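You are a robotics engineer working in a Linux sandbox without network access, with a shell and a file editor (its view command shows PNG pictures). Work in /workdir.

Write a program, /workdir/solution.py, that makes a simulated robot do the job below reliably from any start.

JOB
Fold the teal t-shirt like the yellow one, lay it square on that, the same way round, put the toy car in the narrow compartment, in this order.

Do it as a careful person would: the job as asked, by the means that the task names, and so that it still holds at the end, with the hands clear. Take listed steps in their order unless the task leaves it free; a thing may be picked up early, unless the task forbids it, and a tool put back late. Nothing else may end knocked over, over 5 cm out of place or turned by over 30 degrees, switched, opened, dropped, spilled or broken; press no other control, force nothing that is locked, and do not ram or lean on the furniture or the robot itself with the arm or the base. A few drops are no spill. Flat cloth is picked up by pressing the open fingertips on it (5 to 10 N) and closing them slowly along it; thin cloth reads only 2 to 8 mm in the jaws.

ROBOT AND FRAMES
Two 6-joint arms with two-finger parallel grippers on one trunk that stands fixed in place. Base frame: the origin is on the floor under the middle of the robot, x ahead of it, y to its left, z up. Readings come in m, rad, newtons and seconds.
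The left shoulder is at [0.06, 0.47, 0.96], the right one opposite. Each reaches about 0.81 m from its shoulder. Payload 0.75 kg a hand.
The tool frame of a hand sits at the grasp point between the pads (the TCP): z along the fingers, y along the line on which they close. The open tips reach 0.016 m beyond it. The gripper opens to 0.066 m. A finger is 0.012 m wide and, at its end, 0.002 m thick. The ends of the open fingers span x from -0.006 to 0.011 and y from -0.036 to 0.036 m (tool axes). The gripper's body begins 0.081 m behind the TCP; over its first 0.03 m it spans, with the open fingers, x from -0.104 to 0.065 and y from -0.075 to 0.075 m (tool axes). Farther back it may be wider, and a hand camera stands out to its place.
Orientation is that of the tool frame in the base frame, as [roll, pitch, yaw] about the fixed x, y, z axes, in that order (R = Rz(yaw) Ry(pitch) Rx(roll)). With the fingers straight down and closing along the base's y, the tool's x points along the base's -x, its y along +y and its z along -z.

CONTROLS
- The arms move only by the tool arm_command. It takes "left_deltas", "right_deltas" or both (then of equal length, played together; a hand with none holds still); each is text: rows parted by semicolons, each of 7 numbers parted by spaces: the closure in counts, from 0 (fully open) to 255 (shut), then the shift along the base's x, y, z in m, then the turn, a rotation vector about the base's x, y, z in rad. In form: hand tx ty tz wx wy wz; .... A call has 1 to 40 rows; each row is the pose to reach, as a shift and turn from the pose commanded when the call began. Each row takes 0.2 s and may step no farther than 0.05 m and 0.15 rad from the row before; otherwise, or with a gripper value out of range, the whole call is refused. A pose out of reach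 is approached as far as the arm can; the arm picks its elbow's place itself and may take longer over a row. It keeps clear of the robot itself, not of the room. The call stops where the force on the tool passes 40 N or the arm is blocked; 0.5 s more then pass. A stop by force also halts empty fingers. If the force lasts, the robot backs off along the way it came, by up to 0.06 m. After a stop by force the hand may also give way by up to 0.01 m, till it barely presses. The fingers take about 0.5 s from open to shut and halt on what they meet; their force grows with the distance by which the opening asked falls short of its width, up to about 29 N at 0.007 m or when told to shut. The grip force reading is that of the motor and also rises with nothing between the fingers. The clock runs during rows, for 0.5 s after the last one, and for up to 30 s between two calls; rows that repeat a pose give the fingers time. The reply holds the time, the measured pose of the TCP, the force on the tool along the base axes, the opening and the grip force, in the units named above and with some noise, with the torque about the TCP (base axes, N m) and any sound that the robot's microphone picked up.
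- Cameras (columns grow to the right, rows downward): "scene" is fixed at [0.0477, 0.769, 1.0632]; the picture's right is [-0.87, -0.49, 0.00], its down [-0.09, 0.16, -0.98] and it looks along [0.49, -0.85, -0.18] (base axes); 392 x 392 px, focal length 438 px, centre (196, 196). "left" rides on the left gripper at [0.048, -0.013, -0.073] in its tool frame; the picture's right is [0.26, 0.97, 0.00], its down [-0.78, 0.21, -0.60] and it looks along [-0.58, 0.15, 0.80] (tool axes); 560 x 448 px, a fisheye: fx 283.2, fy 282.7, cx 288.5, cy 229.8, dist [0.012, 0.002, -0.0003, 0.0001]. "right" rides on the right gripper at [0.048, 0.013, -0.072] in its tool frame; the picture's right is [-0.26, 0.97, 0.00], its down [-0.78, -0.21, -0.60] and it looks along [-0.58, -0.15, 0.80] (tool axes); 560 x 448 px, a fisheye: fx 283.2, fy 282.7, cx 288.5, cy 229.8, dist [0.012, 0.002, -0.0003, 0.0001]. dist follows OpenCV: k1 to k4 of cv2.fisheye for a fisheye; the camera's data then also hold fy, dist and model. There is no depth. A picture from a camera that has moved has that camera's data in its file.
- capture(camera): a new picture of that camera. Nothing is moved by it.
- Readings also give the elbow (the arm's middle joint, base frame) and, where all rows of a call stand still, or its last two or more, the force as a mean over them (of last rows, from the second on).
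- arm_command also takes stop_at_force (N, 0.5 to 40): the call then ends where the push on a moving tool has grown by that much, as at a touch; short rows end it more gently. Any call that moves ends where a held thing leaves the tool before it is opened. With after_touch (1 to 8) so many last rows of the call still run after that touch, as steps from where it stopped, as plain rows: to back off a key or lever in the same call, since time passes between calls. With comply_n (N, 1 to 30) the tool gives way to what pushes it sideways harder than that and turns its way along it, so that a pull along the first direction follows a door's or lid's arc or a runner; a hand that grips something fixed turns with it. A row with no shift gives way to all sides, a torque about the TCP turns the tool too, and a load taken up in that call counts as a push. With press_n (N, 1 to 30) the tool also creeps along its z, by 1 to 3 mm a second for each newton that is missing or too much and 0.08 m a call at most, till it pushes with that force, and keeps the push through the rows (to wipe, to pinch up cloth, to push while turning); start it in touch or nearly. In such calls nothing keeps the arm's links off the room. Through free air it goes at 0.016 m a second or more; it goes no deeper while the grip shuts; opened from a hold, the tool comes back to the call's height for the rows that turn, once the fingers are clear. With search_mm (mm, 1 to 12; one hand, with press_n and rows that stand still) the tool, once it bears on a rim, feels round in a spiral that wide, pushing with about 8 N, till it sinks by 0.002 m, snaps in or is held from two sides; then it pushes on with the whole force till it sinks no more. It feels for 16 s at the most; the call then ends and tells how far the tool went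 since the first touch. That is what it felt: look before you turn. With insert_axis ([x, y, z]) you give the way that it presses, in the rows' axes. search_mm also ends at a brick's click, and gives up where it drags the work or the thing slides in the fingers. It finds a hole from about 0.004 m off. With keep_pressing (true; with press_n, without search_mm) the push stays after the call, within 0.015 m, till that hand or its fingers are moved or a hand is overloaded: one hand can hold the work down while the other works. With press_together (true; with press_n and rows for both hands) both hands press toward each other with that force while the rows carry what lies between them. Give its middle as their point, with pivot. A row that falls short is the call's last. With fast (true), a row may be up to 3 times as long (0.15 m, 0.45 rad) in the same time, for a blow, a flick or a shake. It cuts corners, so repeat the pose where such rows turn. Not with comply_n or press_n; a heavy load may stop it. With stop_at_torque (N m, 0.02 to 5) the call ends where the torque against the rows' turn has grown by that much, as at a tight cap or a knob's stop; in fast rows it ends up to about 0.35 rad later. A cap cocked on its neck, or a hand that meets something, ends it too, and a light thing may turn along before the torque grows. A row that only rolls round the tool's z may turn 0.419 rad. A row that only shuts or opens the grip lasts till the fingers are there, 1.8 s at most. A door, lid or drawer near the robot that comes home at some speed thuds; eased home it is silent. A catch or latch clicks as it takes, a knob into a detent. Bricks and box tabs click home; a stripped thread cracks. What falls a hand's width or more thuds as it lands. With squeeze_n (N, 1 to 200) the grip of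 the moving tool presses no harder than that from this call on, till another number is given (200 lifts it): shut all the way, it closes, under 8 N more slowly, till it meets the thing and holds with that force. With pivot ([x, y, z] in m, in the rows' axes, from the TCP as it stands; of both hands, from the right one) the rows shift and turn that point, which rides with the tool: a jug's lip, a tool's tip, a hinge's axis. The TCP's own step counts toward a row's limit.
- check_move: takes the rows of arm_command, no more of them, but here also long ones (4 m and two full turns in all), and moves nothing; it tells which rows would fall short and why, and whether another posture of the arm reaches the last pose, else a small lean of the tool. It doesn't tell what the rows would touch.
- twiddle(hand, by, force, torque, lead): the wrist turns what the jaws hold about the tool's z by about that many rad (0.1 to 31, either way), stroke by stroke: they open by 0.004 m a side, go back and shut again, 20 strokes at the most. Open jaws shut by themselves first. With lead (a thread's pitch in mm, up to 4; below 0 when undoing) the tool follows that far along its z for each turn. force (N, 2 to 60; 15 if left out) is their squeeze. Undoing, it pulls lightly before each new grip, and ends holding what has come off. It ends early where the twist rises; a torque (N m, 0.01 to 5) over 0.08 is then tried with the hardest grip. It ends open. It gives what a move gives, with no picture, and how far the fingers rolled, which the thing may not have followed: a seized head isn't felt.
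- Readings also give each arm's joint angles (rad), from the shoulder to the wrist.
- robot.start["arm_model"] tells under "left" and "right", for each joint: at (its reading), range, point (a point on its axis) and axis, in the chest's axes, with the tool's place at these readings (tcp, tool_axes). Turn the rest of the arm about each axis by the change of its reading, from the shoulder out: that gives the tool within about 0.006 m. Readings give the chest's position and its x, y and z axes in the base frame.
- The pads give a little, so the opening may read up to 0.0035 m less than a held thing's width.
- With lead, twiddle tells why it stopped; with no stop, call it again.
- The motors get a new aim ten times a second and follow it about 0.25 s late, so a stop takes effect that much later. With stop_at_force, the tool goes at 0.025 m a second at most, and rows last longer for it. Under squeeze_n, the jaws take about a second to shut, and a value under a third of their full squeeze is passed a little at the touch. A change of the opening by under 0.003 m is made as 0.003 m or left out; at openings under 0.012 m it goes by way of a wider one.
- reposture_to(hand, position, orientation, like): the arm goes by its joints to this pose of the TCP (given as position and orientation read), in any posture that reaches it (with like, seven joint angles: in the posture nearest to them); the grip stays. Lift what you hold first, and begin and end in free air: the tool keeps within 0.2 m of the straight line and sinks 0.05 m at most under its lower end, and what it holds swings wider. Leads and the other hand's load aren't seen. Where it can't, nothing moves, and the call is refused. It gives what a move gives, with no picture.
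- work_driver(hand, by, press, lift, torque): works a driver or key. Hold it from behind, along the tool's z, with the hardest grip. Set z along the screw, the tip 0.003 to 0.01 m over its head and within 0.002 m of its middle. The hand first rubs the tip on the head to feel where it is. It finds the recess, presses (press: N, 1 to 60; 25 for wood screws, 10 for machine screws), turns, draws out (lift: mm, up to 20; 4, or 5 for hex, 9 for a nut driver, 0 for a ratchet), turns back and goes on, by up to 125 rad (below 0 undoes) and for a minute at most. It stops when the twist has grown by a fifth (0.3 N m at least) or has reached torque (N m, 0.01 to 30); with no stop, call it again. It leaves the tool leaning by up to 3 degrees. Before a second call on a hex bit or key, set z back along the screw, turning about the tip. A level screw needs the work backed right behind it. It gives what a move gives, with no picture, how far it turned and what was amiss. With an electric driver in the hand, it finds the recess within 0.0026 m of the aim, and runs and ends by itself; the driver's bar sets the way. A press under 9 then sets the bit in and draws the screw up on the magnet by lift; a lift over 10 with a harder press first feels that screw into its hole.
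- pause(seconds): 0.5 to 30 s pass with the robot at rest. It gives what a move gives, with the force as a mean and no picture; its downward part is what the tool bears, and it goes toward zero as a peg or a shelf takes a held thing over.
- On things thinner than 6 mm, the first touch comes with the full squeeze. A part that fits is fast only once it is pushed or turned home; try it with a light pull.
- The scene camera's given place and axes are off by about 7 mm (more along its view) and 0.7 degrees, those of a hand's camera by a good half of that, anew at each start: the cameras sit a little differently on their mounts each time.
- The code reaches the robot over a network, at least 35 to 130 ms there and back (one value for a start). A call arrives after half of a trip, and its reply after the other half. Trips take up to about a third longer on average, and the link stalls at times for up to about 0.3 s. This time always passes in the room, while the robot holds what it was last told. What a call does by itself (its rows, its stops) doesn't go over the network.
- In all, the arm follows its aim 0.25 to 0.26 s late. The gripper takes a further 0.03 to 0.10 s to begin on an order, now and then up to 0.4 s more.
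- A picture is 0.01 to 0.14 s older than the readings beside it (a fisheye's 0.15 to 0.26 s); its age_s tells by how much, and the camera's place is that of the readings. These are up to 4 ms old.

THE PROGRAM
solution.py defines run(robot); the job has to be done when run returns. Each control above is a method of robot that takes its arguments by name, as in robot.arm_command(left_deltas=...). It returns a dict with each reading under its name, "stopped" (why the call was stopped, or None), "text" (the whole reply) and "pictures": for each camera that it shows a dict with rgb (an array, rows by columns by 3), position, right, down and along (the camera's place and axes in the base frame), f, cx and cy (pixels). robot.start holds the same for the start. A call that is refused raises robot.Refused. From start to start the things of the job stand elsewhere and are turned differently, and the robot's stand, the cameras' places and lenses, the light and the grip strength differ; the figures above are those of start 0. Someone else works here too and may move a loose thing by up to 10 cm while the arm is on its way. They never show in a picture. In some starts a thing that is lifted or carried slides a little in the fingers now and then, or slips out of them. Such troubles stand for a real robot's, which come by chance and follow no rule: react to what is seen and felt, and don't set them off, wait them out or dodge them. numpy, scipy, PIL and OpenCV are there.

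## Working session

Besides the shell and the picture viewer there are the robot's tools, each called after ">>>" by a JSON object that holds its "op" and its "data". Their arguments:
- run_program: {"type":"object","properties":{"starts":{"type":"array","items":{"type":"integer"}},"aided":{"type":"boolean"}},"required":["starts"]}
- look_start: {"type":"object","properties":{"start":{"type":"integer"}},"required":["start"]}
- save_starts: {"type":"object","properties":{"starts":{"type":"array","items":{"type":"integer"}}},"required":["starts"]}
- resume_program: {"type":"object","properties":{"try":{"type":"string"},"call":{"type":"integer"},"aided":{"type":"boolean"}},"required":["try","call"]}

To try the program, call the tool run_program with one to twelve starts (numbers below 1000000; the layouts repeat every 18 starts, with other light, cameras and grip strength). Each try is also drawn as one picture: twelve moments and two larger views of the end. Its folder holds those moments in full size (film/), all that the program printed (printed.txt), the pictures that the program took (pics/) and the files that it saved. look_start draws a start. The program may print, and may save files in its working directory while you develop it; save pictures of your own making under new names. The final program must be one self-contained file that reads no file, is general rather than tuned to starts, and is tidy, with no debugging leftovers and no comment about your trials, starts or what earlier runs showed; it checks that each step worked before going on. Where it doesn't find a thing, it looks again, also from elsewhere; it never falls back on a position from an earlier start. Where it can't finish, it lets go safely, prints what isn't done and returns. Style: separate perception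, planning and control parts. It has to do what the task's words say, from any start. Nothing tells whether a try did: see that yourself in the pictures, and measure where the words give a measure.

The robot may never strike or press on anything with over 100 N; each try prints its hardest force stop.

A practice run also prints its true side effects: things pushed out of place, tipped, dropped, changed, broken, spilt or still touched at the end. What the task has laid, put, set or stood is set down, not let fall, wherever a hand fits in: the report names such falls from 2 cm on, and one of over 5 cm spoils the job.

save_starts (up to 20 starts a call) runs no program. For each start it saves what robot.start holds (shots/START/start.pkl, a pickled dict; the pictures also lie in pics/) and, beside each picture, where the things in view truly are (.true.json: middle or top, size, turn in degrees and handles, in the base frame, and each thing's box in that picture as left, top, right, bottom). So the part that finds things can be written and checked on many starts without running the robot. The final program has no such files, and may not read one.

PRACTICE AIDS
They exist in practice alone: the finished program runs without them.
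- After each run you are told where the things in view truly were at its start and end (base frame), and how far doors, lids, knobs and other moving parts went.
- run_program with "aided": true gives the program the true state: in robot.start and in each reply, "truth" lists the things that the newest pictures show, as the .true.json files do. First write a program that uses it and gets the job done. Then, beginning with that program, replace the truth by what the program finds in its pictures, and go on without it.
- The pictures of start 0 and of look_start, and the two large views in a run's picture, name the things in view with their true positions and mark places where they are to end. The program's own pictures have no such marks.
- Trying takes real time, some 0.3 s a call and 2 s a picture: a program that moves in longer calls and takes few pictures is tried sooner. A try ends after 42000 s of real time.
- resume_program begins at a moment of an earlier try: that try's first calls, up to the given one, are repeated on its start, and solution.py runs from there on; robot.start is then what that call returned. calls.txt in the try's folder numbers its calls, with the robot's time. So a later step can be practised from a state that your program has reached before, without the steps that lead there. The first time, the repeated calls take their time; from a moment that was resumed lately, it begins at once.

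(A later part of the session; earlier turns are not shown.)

View /workdir/dev/t.png

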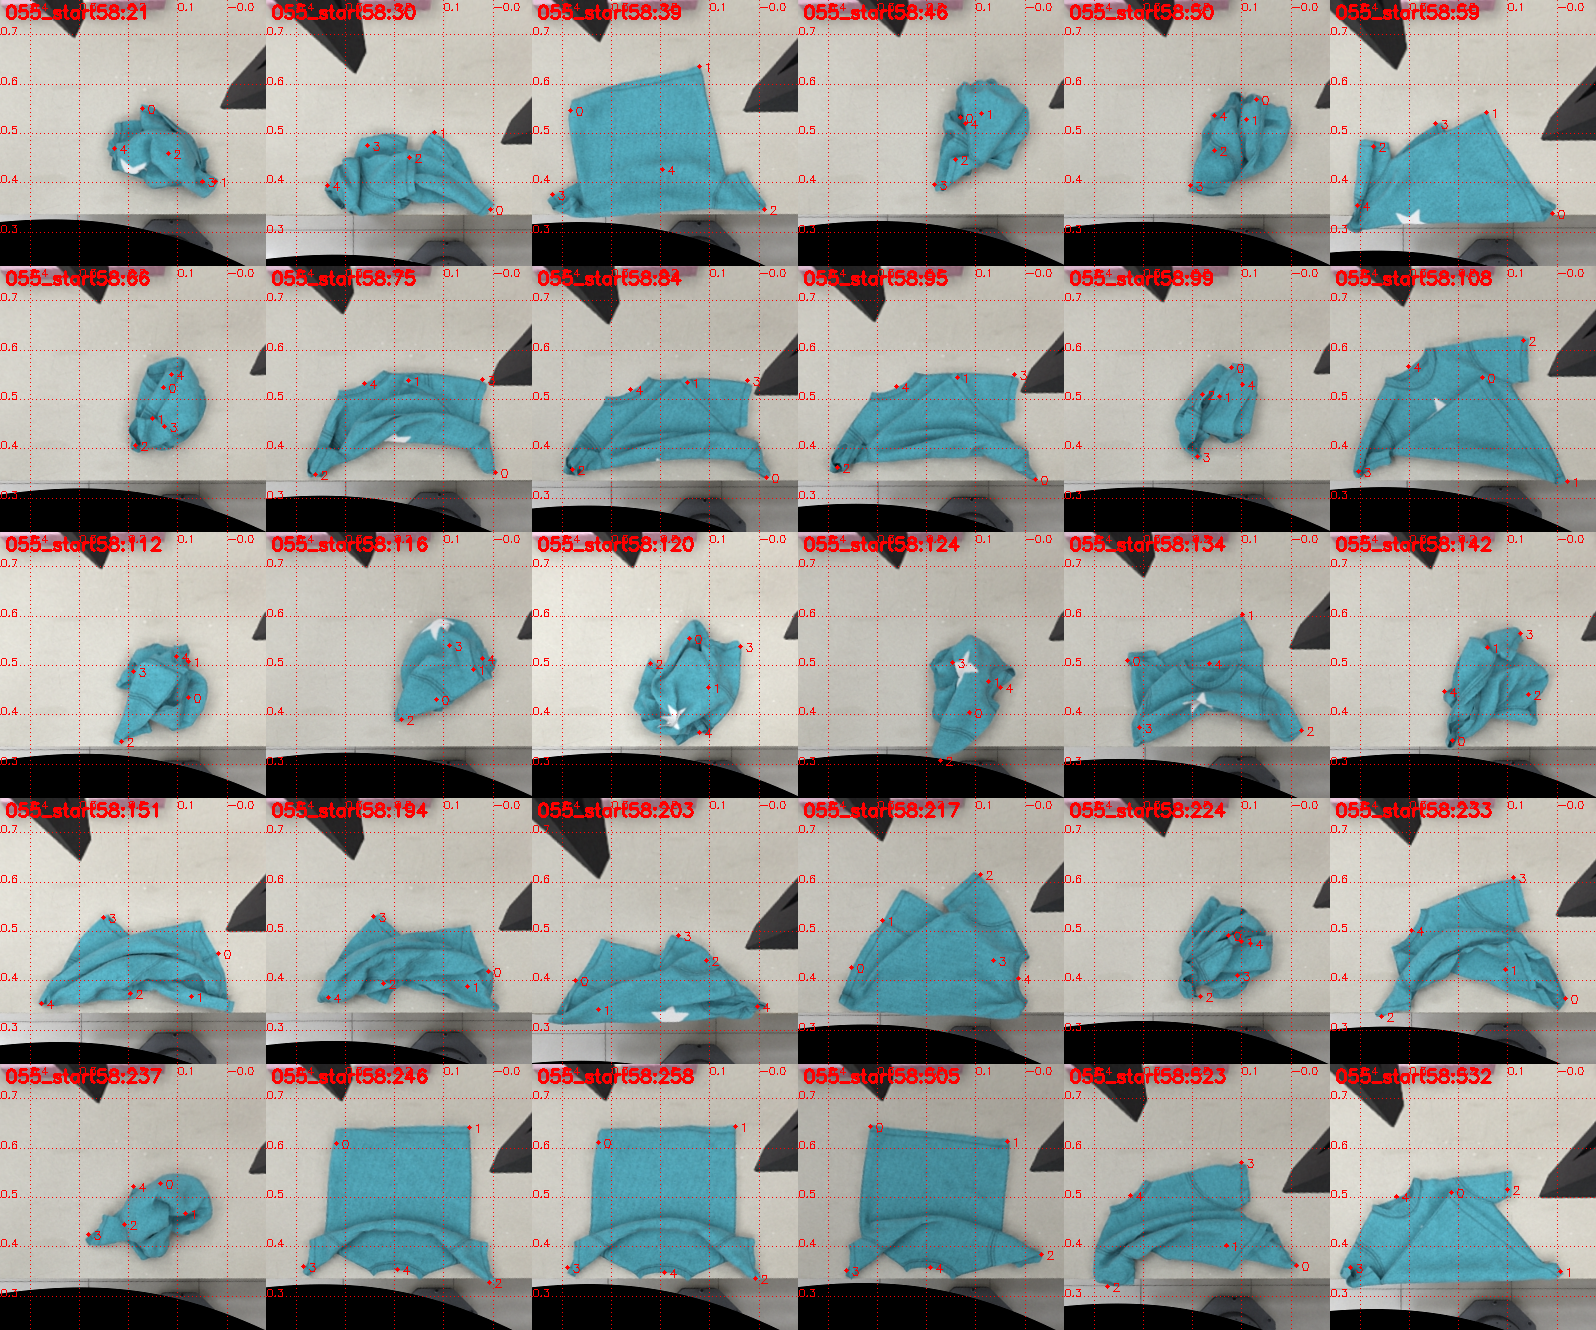

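```bash
cd /workdir; ls; wc -l src/*.py; cat dev/build.sh; cat dev/tail.py
```

```text
cal
dev
pics
runs
shots
solution.py
src
start0
  204 src/a_geometry.py
  195 src/b1_calibration.py
  231 src/b2_things.py
  187 src/b3_shirt.py
  414 src/c_planning.py
  251 src/d_control.py
  391 src/e_task.py
 1873 total
#!/bin/bash
# build.sh            -> the clean program;  build.sh dev ['python lines'] -> with the harness
cd /workdir
python3 - "$@" <<'PY'
import glob,sys
s="\n\n".join(open(f).read() for f in sorted(glob.glob('/workdir/src/*.py')))
open('/workdir/dev/sol.py','w').write(s)
if len(sys.argv)>1: s+=open('/workdir/dev/tail.py').read()+"\n"+"\n".join(sys.argv[2:])+"\n"
compile(s,'solution','exec')
if len(sys.argv)<2 or sys.argv[1]!='none': open('/workdir/solution.py','w').write(s)
PY


# ===================================================================== DEV HARNESS (not part of the final program)
import os, glob, pickle, time, sys, traceback
np.set_printoptions(suppress=True, linewidth=200, precision=4)
_T0 = time.time(); _SHOTS = []; _SNAPS = []; _JOB = [None]
OPTS = dict(scene=False, stop=None, first=None)
def log(*a):
    with open('log.txt', 'a') as f: print(*a, file=f)
def note(*a): log('NOTE', *a)
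_print = print
def print(*a, **k):
    _print(*a, **k)
    if not k: log('NOTE PRINT', *a)
def freeze(x):
    if isinstance(x, tuple) and hasattr(x, '_fields'): return ('NT', type(x).__name__, [freeze(v) for v in x])
    if isinstance(x, (Room, Plan)): return ('OB', type(x).__name__, freeze(vars(x)))
    if isinstance(x, dict): return {k: freeze(v) for k, v in x.items()}
    if isinstance(x, list): return [freeze(v) for v in x]
    return x
def thaw(x):
    if isinstance(x, tuple) and len(x) == 3 and isinstance(x[0], str) and x[0] == 'NT': return globals()[x[1]](*[thaw(v) for v in x[2]])
    if isinstance(x, tuple) and len(x) == 3 and isinstance(x[0], str) and x[0] == 'OB':
        o = object.__new__(globals()[x[1]]); vars(o).update(thaw(x[2])); return o
    if isinstance(x, dict): return {k: thaw(v) for k, v in x.items()}
    if isinstance(x, list): return [thaw(v) for v in x]
    return x
class Proxy:
    def __init__(s, robot):
        s.r = robot; s.Refused = robot.Refused; s.start = dict(robot.start); s.n = 0; s.t = s.start['time_s']
        if 'arm_model' not in s.start:
            first = pickle.load(open('/workdir/shots/0/start.pkl', 'rb'))
            s.start['arm_model'] = first['arm_model']; s.start.setdefault('chest position', first['chest position'])
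    def shot(s, camera, o):
        b = _JOB[0].hands
        _SHOTS.append(dict(side=camera, pic=o['pictures'][camera], truth=o.get('truth'), read={k: tuple(v) for k, v in b.read.items()}, w=dict(b.width),
                           errors=b.arms[camera].errors.copy() if camera in HANDS else None, t=s.t))
        T = [t for t in o.get('truth') or [] if t['name'].startswith('teal')]
        log(f'  shot {len(_SHOTS)-1} {camera}', *([T[0].get(k) for k in ('own_corners', 'neck', 'top_z')] if T else []))
    def scene(s):
        s.n += 1; s.shot('scene', s.r.capture(camera='scene'))
    def __getattr__(s, name):
        def call(**k):
            o = getattr(s.r, name)(**k); s.n += 1; s.t = o.get('time_s', s.t); s.last = o
            if name == 'capture': s.shot(k['camera'], o)
            return o
        return call
def _flush(): pickle.dump(_SHOTS, open('log.pkl', 'wb'))
_play = Body.play
def _logged_play(b, paths, openings=None):
    try: _play(b, paths, openings)
    finally:
        o = getattr(b.robot, 'last', None)
        for h in paths if o and 'text' in o else ():
            P = b.pose(h)
            log(f"  #{b.robot.n} t={b.robot.t:.1f} ({time.time()-_T0:.0f}s) {sys._getframe(2).f_code.co_name.replace("_filmed_move","move")} {h} tip={P.tip.round(4)} e={((P.tip-b.aim[h].tip)*1000).round(1)} eR={np.degrees(rotvec(P.R@b.aim[h].R.T)).round(1)} w={b.width[h]} m={min(b.arms[h].margin(p) for p in paths[h]):.2f} F={o.get(h+'_wrist_force')}")
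Body.play = _logged_play
_early = early_end
def early_end(reply):
    r = _early(reply)
    if r: note('STOP', reply['time_s'], r[:160])
    return r
def _noting(name, show):
    f = globals()[name]
    def g(*a, **k):
        r = f(*a, **k)
        try: note(name, show(r, *a))
        except Exception as e: note(name, 'show failed', e)
        return r
    globals()[name] = g
def _blk(b): return b and f'c={b.centre.round(3)} yaw={np.degrees(b.yaw):.0f} size={np.round(b.size,3)}'
_noting('find_shirt', lambda r, v, *a: r and f'n={len(v)} shot={len(_SHOTS)-1} {_blk(r.block(0.0))} fill={r.fill():.2f} star={r.star} whole={r.whole}')
_noting('fit_pattern', lambda r, *a: f'{r.origin.round(3)} {np.degrees(r.angle):.0f} fit={r.fit:.2f}')
_noting('folded_edge', lambda r, *a: (r * 1000).round().astype(int))
_noting('hanging_ends', lambda r, v, h: (np.round(r, 3).tolist(), h.round(3)))
_noting('corner_to_lift', lambda r, *a: r and (r.place.round(3), round(np.degrees(r.sharpness))))
for _n in ('find_pile', 'find_box', 'find_car', 'find_compartment', 'box_for_laying', 'parking_place', 'handover_place'): _noting(_n, lambda r, *a: _blk(r))
_noting('packet_fault', lambda r, s, p, *a: f'{r} size={p.size.round(3)} star={p.local(s.star).round(3)} out={sticking_out(s,p):.3f} creases={creased_area(s,p)*1e6:.0f}')
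_noting('calibrate', lambda r, *a: np.round(r, 4)); 
_set_opening = Body.set_opening
def _logged_set(b, hands, opening, rows=1):
    _set_opening(b, hands, opening, rows)
    if opening == SHUT: note('SHUT', {h: (b.width[h], b.pose(h).tip.round(3).tolist()) for h in hands})
Body.set_opening = _logged_set
_scoop = Hands.scoop
def _logged_scoop(b, *a, **k):
    try: return _scoop(b, *a, **k)
    finally: note('SCOOP', {h: (b.width[h], b.pose(h).tip.round(3).tolist()) for h in HANDS})
Hands.scoop = _logged_scoop
class Halt(Exception): pass
def _staged(name):
    f = getattr(Job, name)
    def g(job):
        b = job.hands; _flush()
        state = dict(step=name, t=b.robot.t, job=freeze({k: v for k, v in vars(job).items() if k not in ('robot', 'hands', 'arms')}),
                     hands=freeze({k: v for k, v in vars(b).items() if k not in ('robot', 'arms')}), errors={h: b.arms[h].errors for h in HANDS},
                     model=b.robot.start['arm_model'], chest=b.robot.start['chest position'])
        _SNAPS.append(state); pickle.dump(_SNAPS, open('snaps.pkl', 'wb'))
        note(f'STEP {name} after call {b.robot.n} t={b.robot.t:.1f} real={time.time()-_T0:.0f}')
        if OPTS['stop'] and OPTS['stop'](name, [s['step'] for s in _SNAPS]): raise Halt()
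        return f(job)
    g.__name__ = name; setattr(Job, name, g)
STEPS = [n for n in ('survey', 'spread', 'fetch', 'fold_side', 'fold_across', 'lay_on_pile', 'check_pile', 'stow_car', 'tidy_up') if hasattr(Job, n)]
def run(robot):
    for n in STEPS: _staged(n)
    note('CLOCK', time.strftime('%H:%M:%S'), os.cpu_count())
    robot = Proxy(robot); s = os.getcwd().split('start')[-1]; snap = None
    if robot.t > 0:
        for f in sorted(glob.glob(f'/workdir/runs/*_start{s}/snaps.pkl'))[::-1]:
            for x in pickle.load(open(f, 'rb')):
                if snap is None and abs(x['t'] - robot.t) < 0.6 and all(dist(x['hands']['read'][h][2][0], robot.start[h + '_position']) < 0.02 for h in HANDS):
                    snap = x; note('resumed from', f, x['step'], x['t']); robot.start['arm_model'] = x['model']; robot.start['chest position'] = x['chest']
    job = _JOB[0] = Job(robot); step = 'survey'
    if snap:
        vars(job).update(thaw(snap['job'])); vars(job.hands).update(thaw(snap['hands'])); step = snap['step']
        for h in HANDS: job.arms[h].errors = snap['errors'][h]
    try:
        if OPTS.get('mid'): return OPTS['mid'](_restore(job, s))
        step = OPTS['first'] or step
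        if step != 'tidy_up': job.work(getattr(job, step))
        job.work(job.tidy_up, 4)
        print('undone', job.undone)
    except Halt: print('halted')
    except Exception: print(traceback.format_exc()[-1500:])
    finally: _flush()
_move = Body.move
def _filmed_move(b, step=0.028, turn=0.1, opening=None, **ways):
    caller = sys._getframe(1).f_code.co_name
    cuts = OPTS['scene'] and len(ways) == 2 and OPTS['scene'].get(caller)
    if not cuts: return _move(b, step, turn, opening, **ways)
    for lo, hi in zip([0] + cuts, cuts + [99]):
        _move(b, step, turn, opening, **{h: w[lo:hi] for h, w in ways.items()}); b.robot.scene()
Body.move = _filmed_move

def _restore(job, s):
    """Rebuild the state in the middle of a step from an earlier log."""
    b = job.hands; t = b.robot.t
    for f in sorted(glob.glob(f'/workdir/runs/*_start{s}/log.txt'))[::-1]:
        L = [m for m in (re.match(r'\s+#(\d+) t=(\S+) \S+ \S+ (left|right) tip=\[(.*?)\] e=\[(.*?)\] eR=\[(.*?)\] w=(\S+)', l) for l in open(f)) if m]
        if not any(abs(float(m[2]) - t) < 0.3 for m in L) or not os.path.exists(f.replace('log.txt', 'snaps.pkl')): continue
        snaps = pickle.load(open(f.replace('log.txt', 'snaps.pkl'), 'rb')); snap = [x for x in snaps if x['t'] <= t][-1:]
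        if not snap: continue
        snap = snap[0]; later = [x for x in snaps if x['t'] > t][:1] or [snap]
        b.arms.update({h: Arm(snap['model'][h], np.array(snap['chest'])) for h in HANDS})
        vars(job).update(thaw(later[0]['job']))
        for h in HANDS: b.arms[h].errors = snap['errors'][h]
        last = {h: [m for m in L if m[3] == h and float(m[2]) < t + 0.3][-1] for h in HANDS}
        if any(dist(np.array(last[h][4].split(), float), b.pose(h).tip) > 0.004 for h in HANDS): continue
        for h, m in last.items():
            P = b.pose(h); e, eR = (np.array(m[k].split(), float) for k in (5, 6))
            b.aim[h] = Pose(P.tip - e / 1000, Rotation.from_rotvec(-rad(eR)).as_matrix() @ P.R)
            b.lag[h] = np.zeros(6); b.sent[h] = b.commands(h, [b.aim[h]])[0][0]
            b.holding[h] = float(m[7]) < 0.015; b.opening[h] = SHUT if b.holding[h] else float(m[7])
        b.adrift = False; note('restored from', f, t); return job
    raise RuntimeError('no log')
def _variant():
    q = open('/workdir/dev/queue.txt').read().split(); open('/workdir/dev/queue.txt', 'w').write(' '.join(q[1:])); note('VARIANT', q[0]); return q[0]
```

```bash
cd /workdir; cat src/e_task.py
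```

```text
# =====================================================================================
# The job
# =====================================================================================

MOST_STEPS = 70
VIEWPOINTS = ((-25, 0.0, -0.05), (20, 0.0, 0.04), (-55, 0.05, -0.12), (0, 0.12, 0.08), (-10, -0.08, 0.0))
FOLDING, LAYING, STOWING = "fold the t-shirt", "lay it on the yellow one", "put the car in the compartment"


class Job:
    """The steps of the job. Each looks first, checks what the last one left, and names the next."""

    def __init__(self, robot):
        self.robot = robot
        self.hands = Hands(robot)
        self.arms = self.hands.arms
        self.undone = [FOLDING, LAYING, STOWING]
        self.bench = self.room = self.box = self.pile = self.compartment = self.car = self.heap = None
        self.home = None            # where the box stood when it was first moved
        self.shirt_place = self.collar = None
        self.way_back = None        # how to put back a held thing other than the shirt
        self.surveys = self.failed_liftings = self.foldings = 0

    def work(self, step, most=MOST_STEPS):
        for _ in range(most):
            try:
                if self.hands.adrift:
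                    self.hands.rest()
                step = step()
            except (Failure, ValueError, self.robot.Refused) as trouble:
                print(f"Trouble in {step.__name__}: {trouble}")
                self.let_go()
            if step is None:
                return

    # ---------------------------------------------------------------- looking

    def views_of(self, place, height):
        """Ever more pictures of a place, from several sides."""
        hand = "left" if place[1] > self.bench.right else "right"
        views, side = [], SIDES[hand]
        self.hands.make_room_for(hand)
        for yaw, ahead, across in VIEWPOINTS:
            pose = viewing(self.arms[hand], place + [ahead, across * side], height, rad(yaw) * side)
            self.hands.travel(FULL_OPENING, **{hand: pose})
            views += self.hands.look(hand)
            yield views

    def look_at_shirt(self, level=0.004, height=0.45, enough=None):
        """Find the shirt; looks on till all of it is seen, or as much as is `enough`."""
        shirt = None
        for views in self.views_of(self.shirt_place, height):
            shirt = find_shirt(views, level)
            if shirt and (enough(shirt) if enough else shirt.whole and len(views) > 1):
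                break
        if shirt is None:
            self.shirt_place = self.box.centre if self.shirt_place[1] > 0 else hanging_place(self.bench)
            raise Failure("the teal shirt is not seen")
        self.heap = shirt.block(0.0)._replace(top=TABLE_Z + 2 * PACKET_HEIGHT)
        self.shirt_place = self.heap.centre
        return shirt

    def look_at_box(self):
        """Find the box again, and with it what it holds; gives the pictures."""
        for views in self.views_of(self.box.centre, 0.42):
            box = find_box(views, self.pile) if len(views) > 1 else None
            if box and dist(box.size, self.box.size) < 0.015:
                self.box_is_at(box._replace(size=self.box.size))
                return views
        raise Failure("the box is not seen")

    def box_is_at(self, box):
        self.pile, self.compartment = self.pile.carried(self.box, box), self.compartment.carried(self.box, box)
        self.box = box

    def floor_at(self, place):
        """The height of what a thing at this place would rest on."""
        if self.box.distance(place) > 0:
            return 0.0
        if self.compartment.distance(place) < 0.003:
            return COMPARTMENT_FLOOR
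        return PILE_HEIGHT + PACKET_HEIGHT * (LAYING not in self.undone)

    def car_in(self, views):
        """The car in these pictures, on the table or in the box."""
        for floor in (0.0, COMPARTMENT_FLOOR, self.floor_at(self.pile.centre)):
            car = find_car(views, floor)
            if car and self.floor_at(car.centre) == floor:
                return car
        return None

    def look_at_car(self):
        """Find the car where it was last, else anywhere on the table."""
        places = [np.array([self.bench.near + ahead, y]) for ahead in (0.15, 0.42) for y in (-0.4, -0.1, 0.2)]
        for place in [self.car.centre] + places:
            for views in itertools.islice(self.views_of(place, 0.33), 2):
                car = self.car_in(views[-1:])
                if car:
                    self.car = car
                    return
        raise Failure("the car is not seen")

    # ---------------------------------------------------------------- getting ready

    def survey(self):
        hands, views = self.hands, []
        shift = np.array([(0.0, 0.0, 0.0), (0.03, -0.05, 0.02), (-0.02, 0.04, 0.01)])[self.surveys % 3]
        self.surveys += 1
        for poses in survey_poses(shift):
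            hands.travel(**poses)
            views += hands.look(*HANDS)
        table = calibrate(views, list(self.arms.values()))
        self.bench = bench_on(table)
        hands.aim = {h: hands.pose(h) for h in HANDS}
        self.pile, self.car = find_pile(views), find_car(views)
        self.box = self.pile and find_box(views, self.pile)
        shirt = find_shirt(views, 0.004)
        if not (self.box and self.car and shirt):
            raise Failure("not all things of the job are seen")
        self.shirt_place = shirt.block(0.0).centre
        self.compartment = find_compartment(views, self.box, self.pile)
        self.room = Room(views, table, [self.box, self.car, shirt.block(0.0)])
        return self.spread

    def make_way(self, needed):
        """Take the car off the blocks that are needed."""
        for _ in range(5):
            self.look_at_car()
            parking = parking_place(self.arms, self.bench, self.room, needed, self.car)
            if min(block.distance(self.car.outline()).min() for block in needed) > 0.016:
                return
            if dist(self.car.centre, parking.centre) < 0.012:
                return
            self.carry_car(parking)
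        raise Failure("the car stays in the way")

    # ---------------------------------------------------------------- folding

    def spread(self):
        """Lift the shirt by a sleeve, take its lowest corner, and lay it out with one side folded over."""
        hands, left = self.hands, self.arms["left"]
        self.undone = [FOLDING, LAYING, STOWING]
        shirt = self.look_at_shirt()
        if self.box.distance(shirt.outline).min() < 0 or self.shirt_place[1] < self.bench.right:
            return self.fetch
        aside = box_off_the_bench(self.bench, self.home or self.box)
        if self.box.offset(aside) > 0.03 or folding_space(self.bench).distance(self.car.outline()).min() < 0:
            self.make_way([folding_space(self.bench), *passing(self.box, aside)])
            self.move_box(aside, 0.015)
            shirt = self.look_at_shirt()
        corner = corner_to_lift(left, shirt, self.bench, self.collar, self.failed_liftings // 2)
        self.failed_liftings += 1
        if corner is None:
            return self.fetch
        hands.travel(FULL_OPENING, right=round_the_hanging_end(self.arms["right"], self.bench)[0])
        hands.pinch("left", lambda extra: corner_pinch(left, corner, 0.012 + extra), 0.03)
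        self.collar, self.shirt_place = None, np.array([self.bench.near + 0.15, self.bench.right + 0.2])
        hands.move(0.04, left=hoisting(left, hands.aim["left"], self.bench))
        span = self.take_hanging_end()
        self.failed_liftings = 0
        hands.move(**diagonal_lay(self.arms, self.bench, span))
        hands.release(["left"], 0.03)
        self.lay_out()
        return self.fold_side

    def take_hanging_end(self):
        """Take the hanging shirt's lowest end with the right hand; gives the length between the hands."""
        hands, arm = self.hands, self.arms["right"]
        arc = round_the_hanging_end(arm, self.bench)
        for higher in (-0.003, 0.008, 0.02):
            views = hands.look("right", wait=1.0)
            hands.move(0.04, 0.13, right=arc[1:])
            holder = hands.pose("left").tip
            ends = hanging_ends(views + hands.look("right"), holder)
            if ends:
                end = max(ends, key=lambda end: dist(end, holder)) + higher * UP
                if dist(end, holder) < 0.7 * HANGING_LENGTH:
                    raise Failure("the shirt does not fall open")
                hands.move(0.03, opening=0.055, right=taking_the_end(arm, self.bench, end))
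                hands.set_opening(["right"], SHUT, 2)
                if hands.holding["right"]:
                    return dist(holder, end)
            hands.move(0.04, 0.13, FULL_OPENING, right=arc[::-1])
        raise Failure("the shirt's hanging end was not caught")

    def lay_out(self):
        """Take the shoulder above the hem corner that the right hand holds, and lay the shirt on its front."""
        hands = self.hands
        shirt = self.look_at_shirt(enough=lambda shirt: shirt.star is not None)
        lie = fit_pattern(shirt, OPEN_TOP)
        if lie.fit < 0.8 or shirt.star is None or dist(lie.table(HEM_CORNER), hands.pose("right").tip[:2]) > 0.09:
            raise Failure("the shirt has not come to lie open on its back")
        hands.pinch("left", lambda extra: shoulder_pinch(self.arms["left"], shirt, lie, 0.009 + extra), 0.026)
        held = hands.held()
        if not 0.27 < dist(held["left"].tip, held["right"].tip) < 0.36:
            raise Failure("the hands do not hold the ends of one side")
        ways, turning = curtain_lay(self.arms, self.bench, held)
        hands.move(0.033, **ways)
        hands.move(0.02, right=turning)
        hands.release(HANDS)
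        self.shirt_place = np.array([self.bench.near + 0.15, self.bench.right + 0.18])

    def fetch(self):
        """Bring a shirt that lies in the box or off the bench back onto the bench."""
        hand = min(HANDS, key=lambda h: self.arms[h].radius(self.shirt_place))
        shirt = self.look_at_shirt(self.floor_at(self.shirt_place) + 0.01)
        pose = fetching_pinch(self.arms[hand], shirt, self.collar, self.box, self.floor_at)
        self.hands.make_room_for(hand)
        self.hands.pinch(hand, lambda extra: raised(pose, -extra), 0.04)
        self.hands.move(0.035, **{hand: setting_down(self.arms[hand], raised(pose, 0.05), self.bench)})
        self.hands.release([hand], 0.04)
        self.collar, self.shirt_place = None, hanging_place(self.bench)
        return self.spread

    def start_again(self, fault):
        print("The shirt is folded anew:", fault)
        self.foldings += 1
        return self.spread

    def leeway(self):
        """By how much the checks on the folds are eased, so that the job does not go round for ever."""
        return 0.002 * max(self.foldings - 1, 0)

    def fold_side(self):
        """Fold the side that still lies open over the back."""
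        shirt = self.look_at_shirt()
        lie = fit_pattern(shirt, OPEN_SIDE)
        corner = shirt.corner_near(lie.table(HEM_CORNER))
        folded = np.median(folded_edge(shirt, lie))
        if lie.fit < 0.8 or corner is None or shirt.star is not None or abs(folded - 0.08) > 0.025 + self.leeway():
            return self.start_again("it does not lie flat on its front with one side folded")
        self.collar = lie.angle + np.pi / 2
        self.hands.pinch("left", lambda extra: sleeve_pinch(self.arms["left"], shirt, lie, 0.013 + extra), 0.023)
        self.hands.pinch("right", lambda extra: hem_pinch(self.arms["right"], corner, 0.02 + extra), 0.03, TWO_LAYERS)
        crease = np.clip(STRIP_WIDTH - folded, 0.074, 0.086)
        self.hands.move(0.025, 0.13, **side_fold(self.arms, lie, self.hands.held(), crease))
        self.hands.release(HANDS)
        return self.fold_across

    def fold_across(self):
        """Turn the strip's collar toward the robot, then fold the collar half over the hem half."""
        shirt = self.look_at_shirt(0.008, 0.48)
        strip = shirt.block(self.collar)
        if np.abs(strip.size - (STRIP_LENGTH, STRIP_WIDTH)).max() > 0.035 + self.leeway():
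            return self.start_again("its sides are not folded in")
        if abs(wrap(strip.yaw - np.pi)) > rad(25):
            self.hands.drag("left", strip_swing(self.arms["left"], self.bench, strip))
            self.collar, self.shirt_place = np.pi, np.array([self.bench.near + 0.17, 0.13])
            return self.fold_across
        strip = strip.facing(0.0)
        self.hands.scoop(side_scoops(strip, shirt.sides(strip, FLIP_HOLD - strip.size[0] / 2), SQUARELY), 0.045)
        self.hands.move(0.025, 0.13, **collar_flip(self.arms, self.bench, strip, self.hands.held()))
        self.hands.withdraw(0.04)
        self.collar, self.shirt_place = 0.0, self.shirt_place - [0.06, 0.0]
        return self.lay_on_pile

    # ---------------------------------------------------------------- laying

    def lay_on_pile(self):
        """Bring the box within reach of both hands, and carry the folded shirt onto the yellow one."""
        views = self.look_at_box()
        self.pile = find_pile(views) or self.pile
        self.compartment = find_compartment(views, self.box, self.pile)
        shirt = self.look_at_shirt(0.018, 0.38)
        packet = shirt.block(0.0)
        fault = packet_fault(shirt, packet, self.leeway() + 0.004)
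        if fault:
            return self.start_again(fault)
        self.undone = [LAYING, STOWING]
        scoops = side_scoops(packet, shirt.sides(packet, packet.size[0] / 2 - CARRY_HOLD), ASLANT)
        place = box_for_laying(self.arms, self.bench, self.room, self.box, self.pile, scoops)
        if place is not self.box:
            self.make_way(scooping_space(self.arms, packet, scoops) + passing(self.box, place, self.home or self.box))
            self.slide_box(place)
            return self.lay_on_pile
        self.hands.scoop(scoops, 0.064, max(dist(scoops["left"][0], scoops["right"][0]) - CARRY_SPAN, 0.044) / 2)
        self.hands.move(0.02, 0.08, **carrying(self.arms, packet, self.hands.held(), self.pile))
        self.hands.withdraw(0.03)
        return self.check_pile

    def check_pile(self):
        self.look_at_box()
        self.shirt_place = self.pile.centre
        shirt = self.look_at_shirt(PILE_HEIGHT + PACKET_HEIGHT, 0.42)
        local = self.pile.local(shirt.outline)
        fault = packet_fault(shirt, shirt.block(self.pile.yaw), self.leeway())
        if np.abs(np.abs([local.min(0), local.max(0)]) - PACKET_SIZE / 2).max() > 0.023 + self.leeway():
            fault = "it does not lie square on the yellow one"
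        if fault:
            return self.start_again(fault)
        self.undone = [STOWING]
        return self.stow_car

    # ---------------------------------------------------------------- the car and the box

    def stow_car(self):
        """Put the box back where it stood, and the car into its narrow compartment."""
        if self.home:
            self.return_box()
        else:
            self.look_at_box()
        self.look_at_car()
        if self.compartment.distance(self.car.centre) > 0:
            self.carry_car(self.car._replace(centre=self.compartment.centre, yaw=self.compartment.yaw + np.pi / 2))
            return self.stow_car
        self.undone = []
        return None

    def carry_car(self, goal):
        """Carry the car to its goal or, if no hand reaches both, to where the other hand can take it on."""
        hands, obstacles = self.hands, [self.box, self.heap]
        able = [h for h in HANDS if self.arms[h].radius([self.car.centre, goal.centre]).max() < CAR_REACH]
        hand = min(able or HANDS, key=lambda h: self.arms[h].radius(self.car.centre))
        arm = self.arms[hand]
        goal = goal if able else handover_place(self.arms, self.bench, self.room, obstacles, self.car)
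        goal = goal._replace(top=TABLE_Z + self.floor_at(goal.centre) + CAR_HEIGHT)
        hands.make_room_for(hand)
        hands.travel(FULL_OPENING, **{hand: raised(car_grip(arm, self.car), 0.11)})
        car = self.car_in(hands.look(hand))
        if car is None or dist(car.centre, self.car.centre) > 0.02:
            raise Failure("the car is no longer where it was")
        grip = car_grip(arm, car)
        hands.move(0.02, opening=0.056, **{hand: raised(grip, 0.045)})
        hands.move(0.015, **{hand: hands.corrected(hand, grip)})
        hands.set_opening([hand], SHUT, 3)
        self.way_back = []
        if not 0.018 < hands.width[hand] < 0.045:
            raise Failure("the car was not caught")
        way = car_way(arm, obstacles, car, goal)
        self.way_back = way[-2::-1] + [grip]
        hands.move(0.022, **{hand: way})
        hands.move(0.012, **{hand: hands.corrected(hand, car_set_down(arm, goal, hands.width[hand]))})
        hands.release([hand], hands.width[hand] + 0.006)
        self.car, self.way_back = goal, None

    def return_box(self):
        self.move_box(self.home, 0.018)
        self.home = None

    def move_box(self, place, leeway):
        """Slide the box till it is seen to stand at this place."""
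        for attempt in range(4):
            self.look_at_box()
            if self.box.offset(place) < leeway + 0.005 * attempt:
                return
            self.slide_box(place)
        raise Failure("the box does not come to its place")

    def slide_box(self, place):
        """Take the box by its end wall and slide it."""
        hands, arm = self.hands, self.arms["right"]
        hands.make_room_for("right")
        hands.travel(0.03, right=wall_grip(arm, self.box, 0.17))
        hands.move(0.018, right=wall_grip(arm, self.box, 0.047))
        hands.set_opening(["right"], SHUT, 3)
        self.way_back = []
        if not hands.holding["right"]:
            raise Failure("the box's wall was not caught")
        self.home = self.home or self.box
        hands.move(0.02, 0.06, right=wall_grip(arm, place, 0.047, wall_twist(self.box, place)))
        hands.release(["right"], 0.03)
        self.way_back = None
        self.box_is_at(place)

    # ---------------------------------------------------------------- ending

    def let_go(self):
        """Set down what the hands hold, and send them to rest."""
        hands, way_back, self.way_back = self.hands, self.way_back, None
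        holding = [h for h in HANDS if hands.holding[h]]
        hands.holding = {h: False for h in HANDS}
        for action in (lambda: hands.release([h for h in HANDS if h not in holding[:1]], 0.04),
                       lambda: hands.move(**{h: setting_down(self.arms[h], hands.aim[h], self.bench)
                                             if way_back is None else way_back for h in holding[:1]}),
                       lambda: hands.release(holding[:1], 0.04, 0.14), hands.rest):
            try:
                action()
            except (Failure, self.robot.Refused) as trouble:
                print("Trouble in letting go:", trouble)

    def tidy_up(self):
        if self.home:
            self.return_box()
        self.hands.rest()


def run(robot):
    job = Job(robot)
    job.work(job.survey)
    job.work(job.tidy_up, 3)
    print("Not done: " + ", ".join(job.undone) if job.undone else "The job is done.")
```

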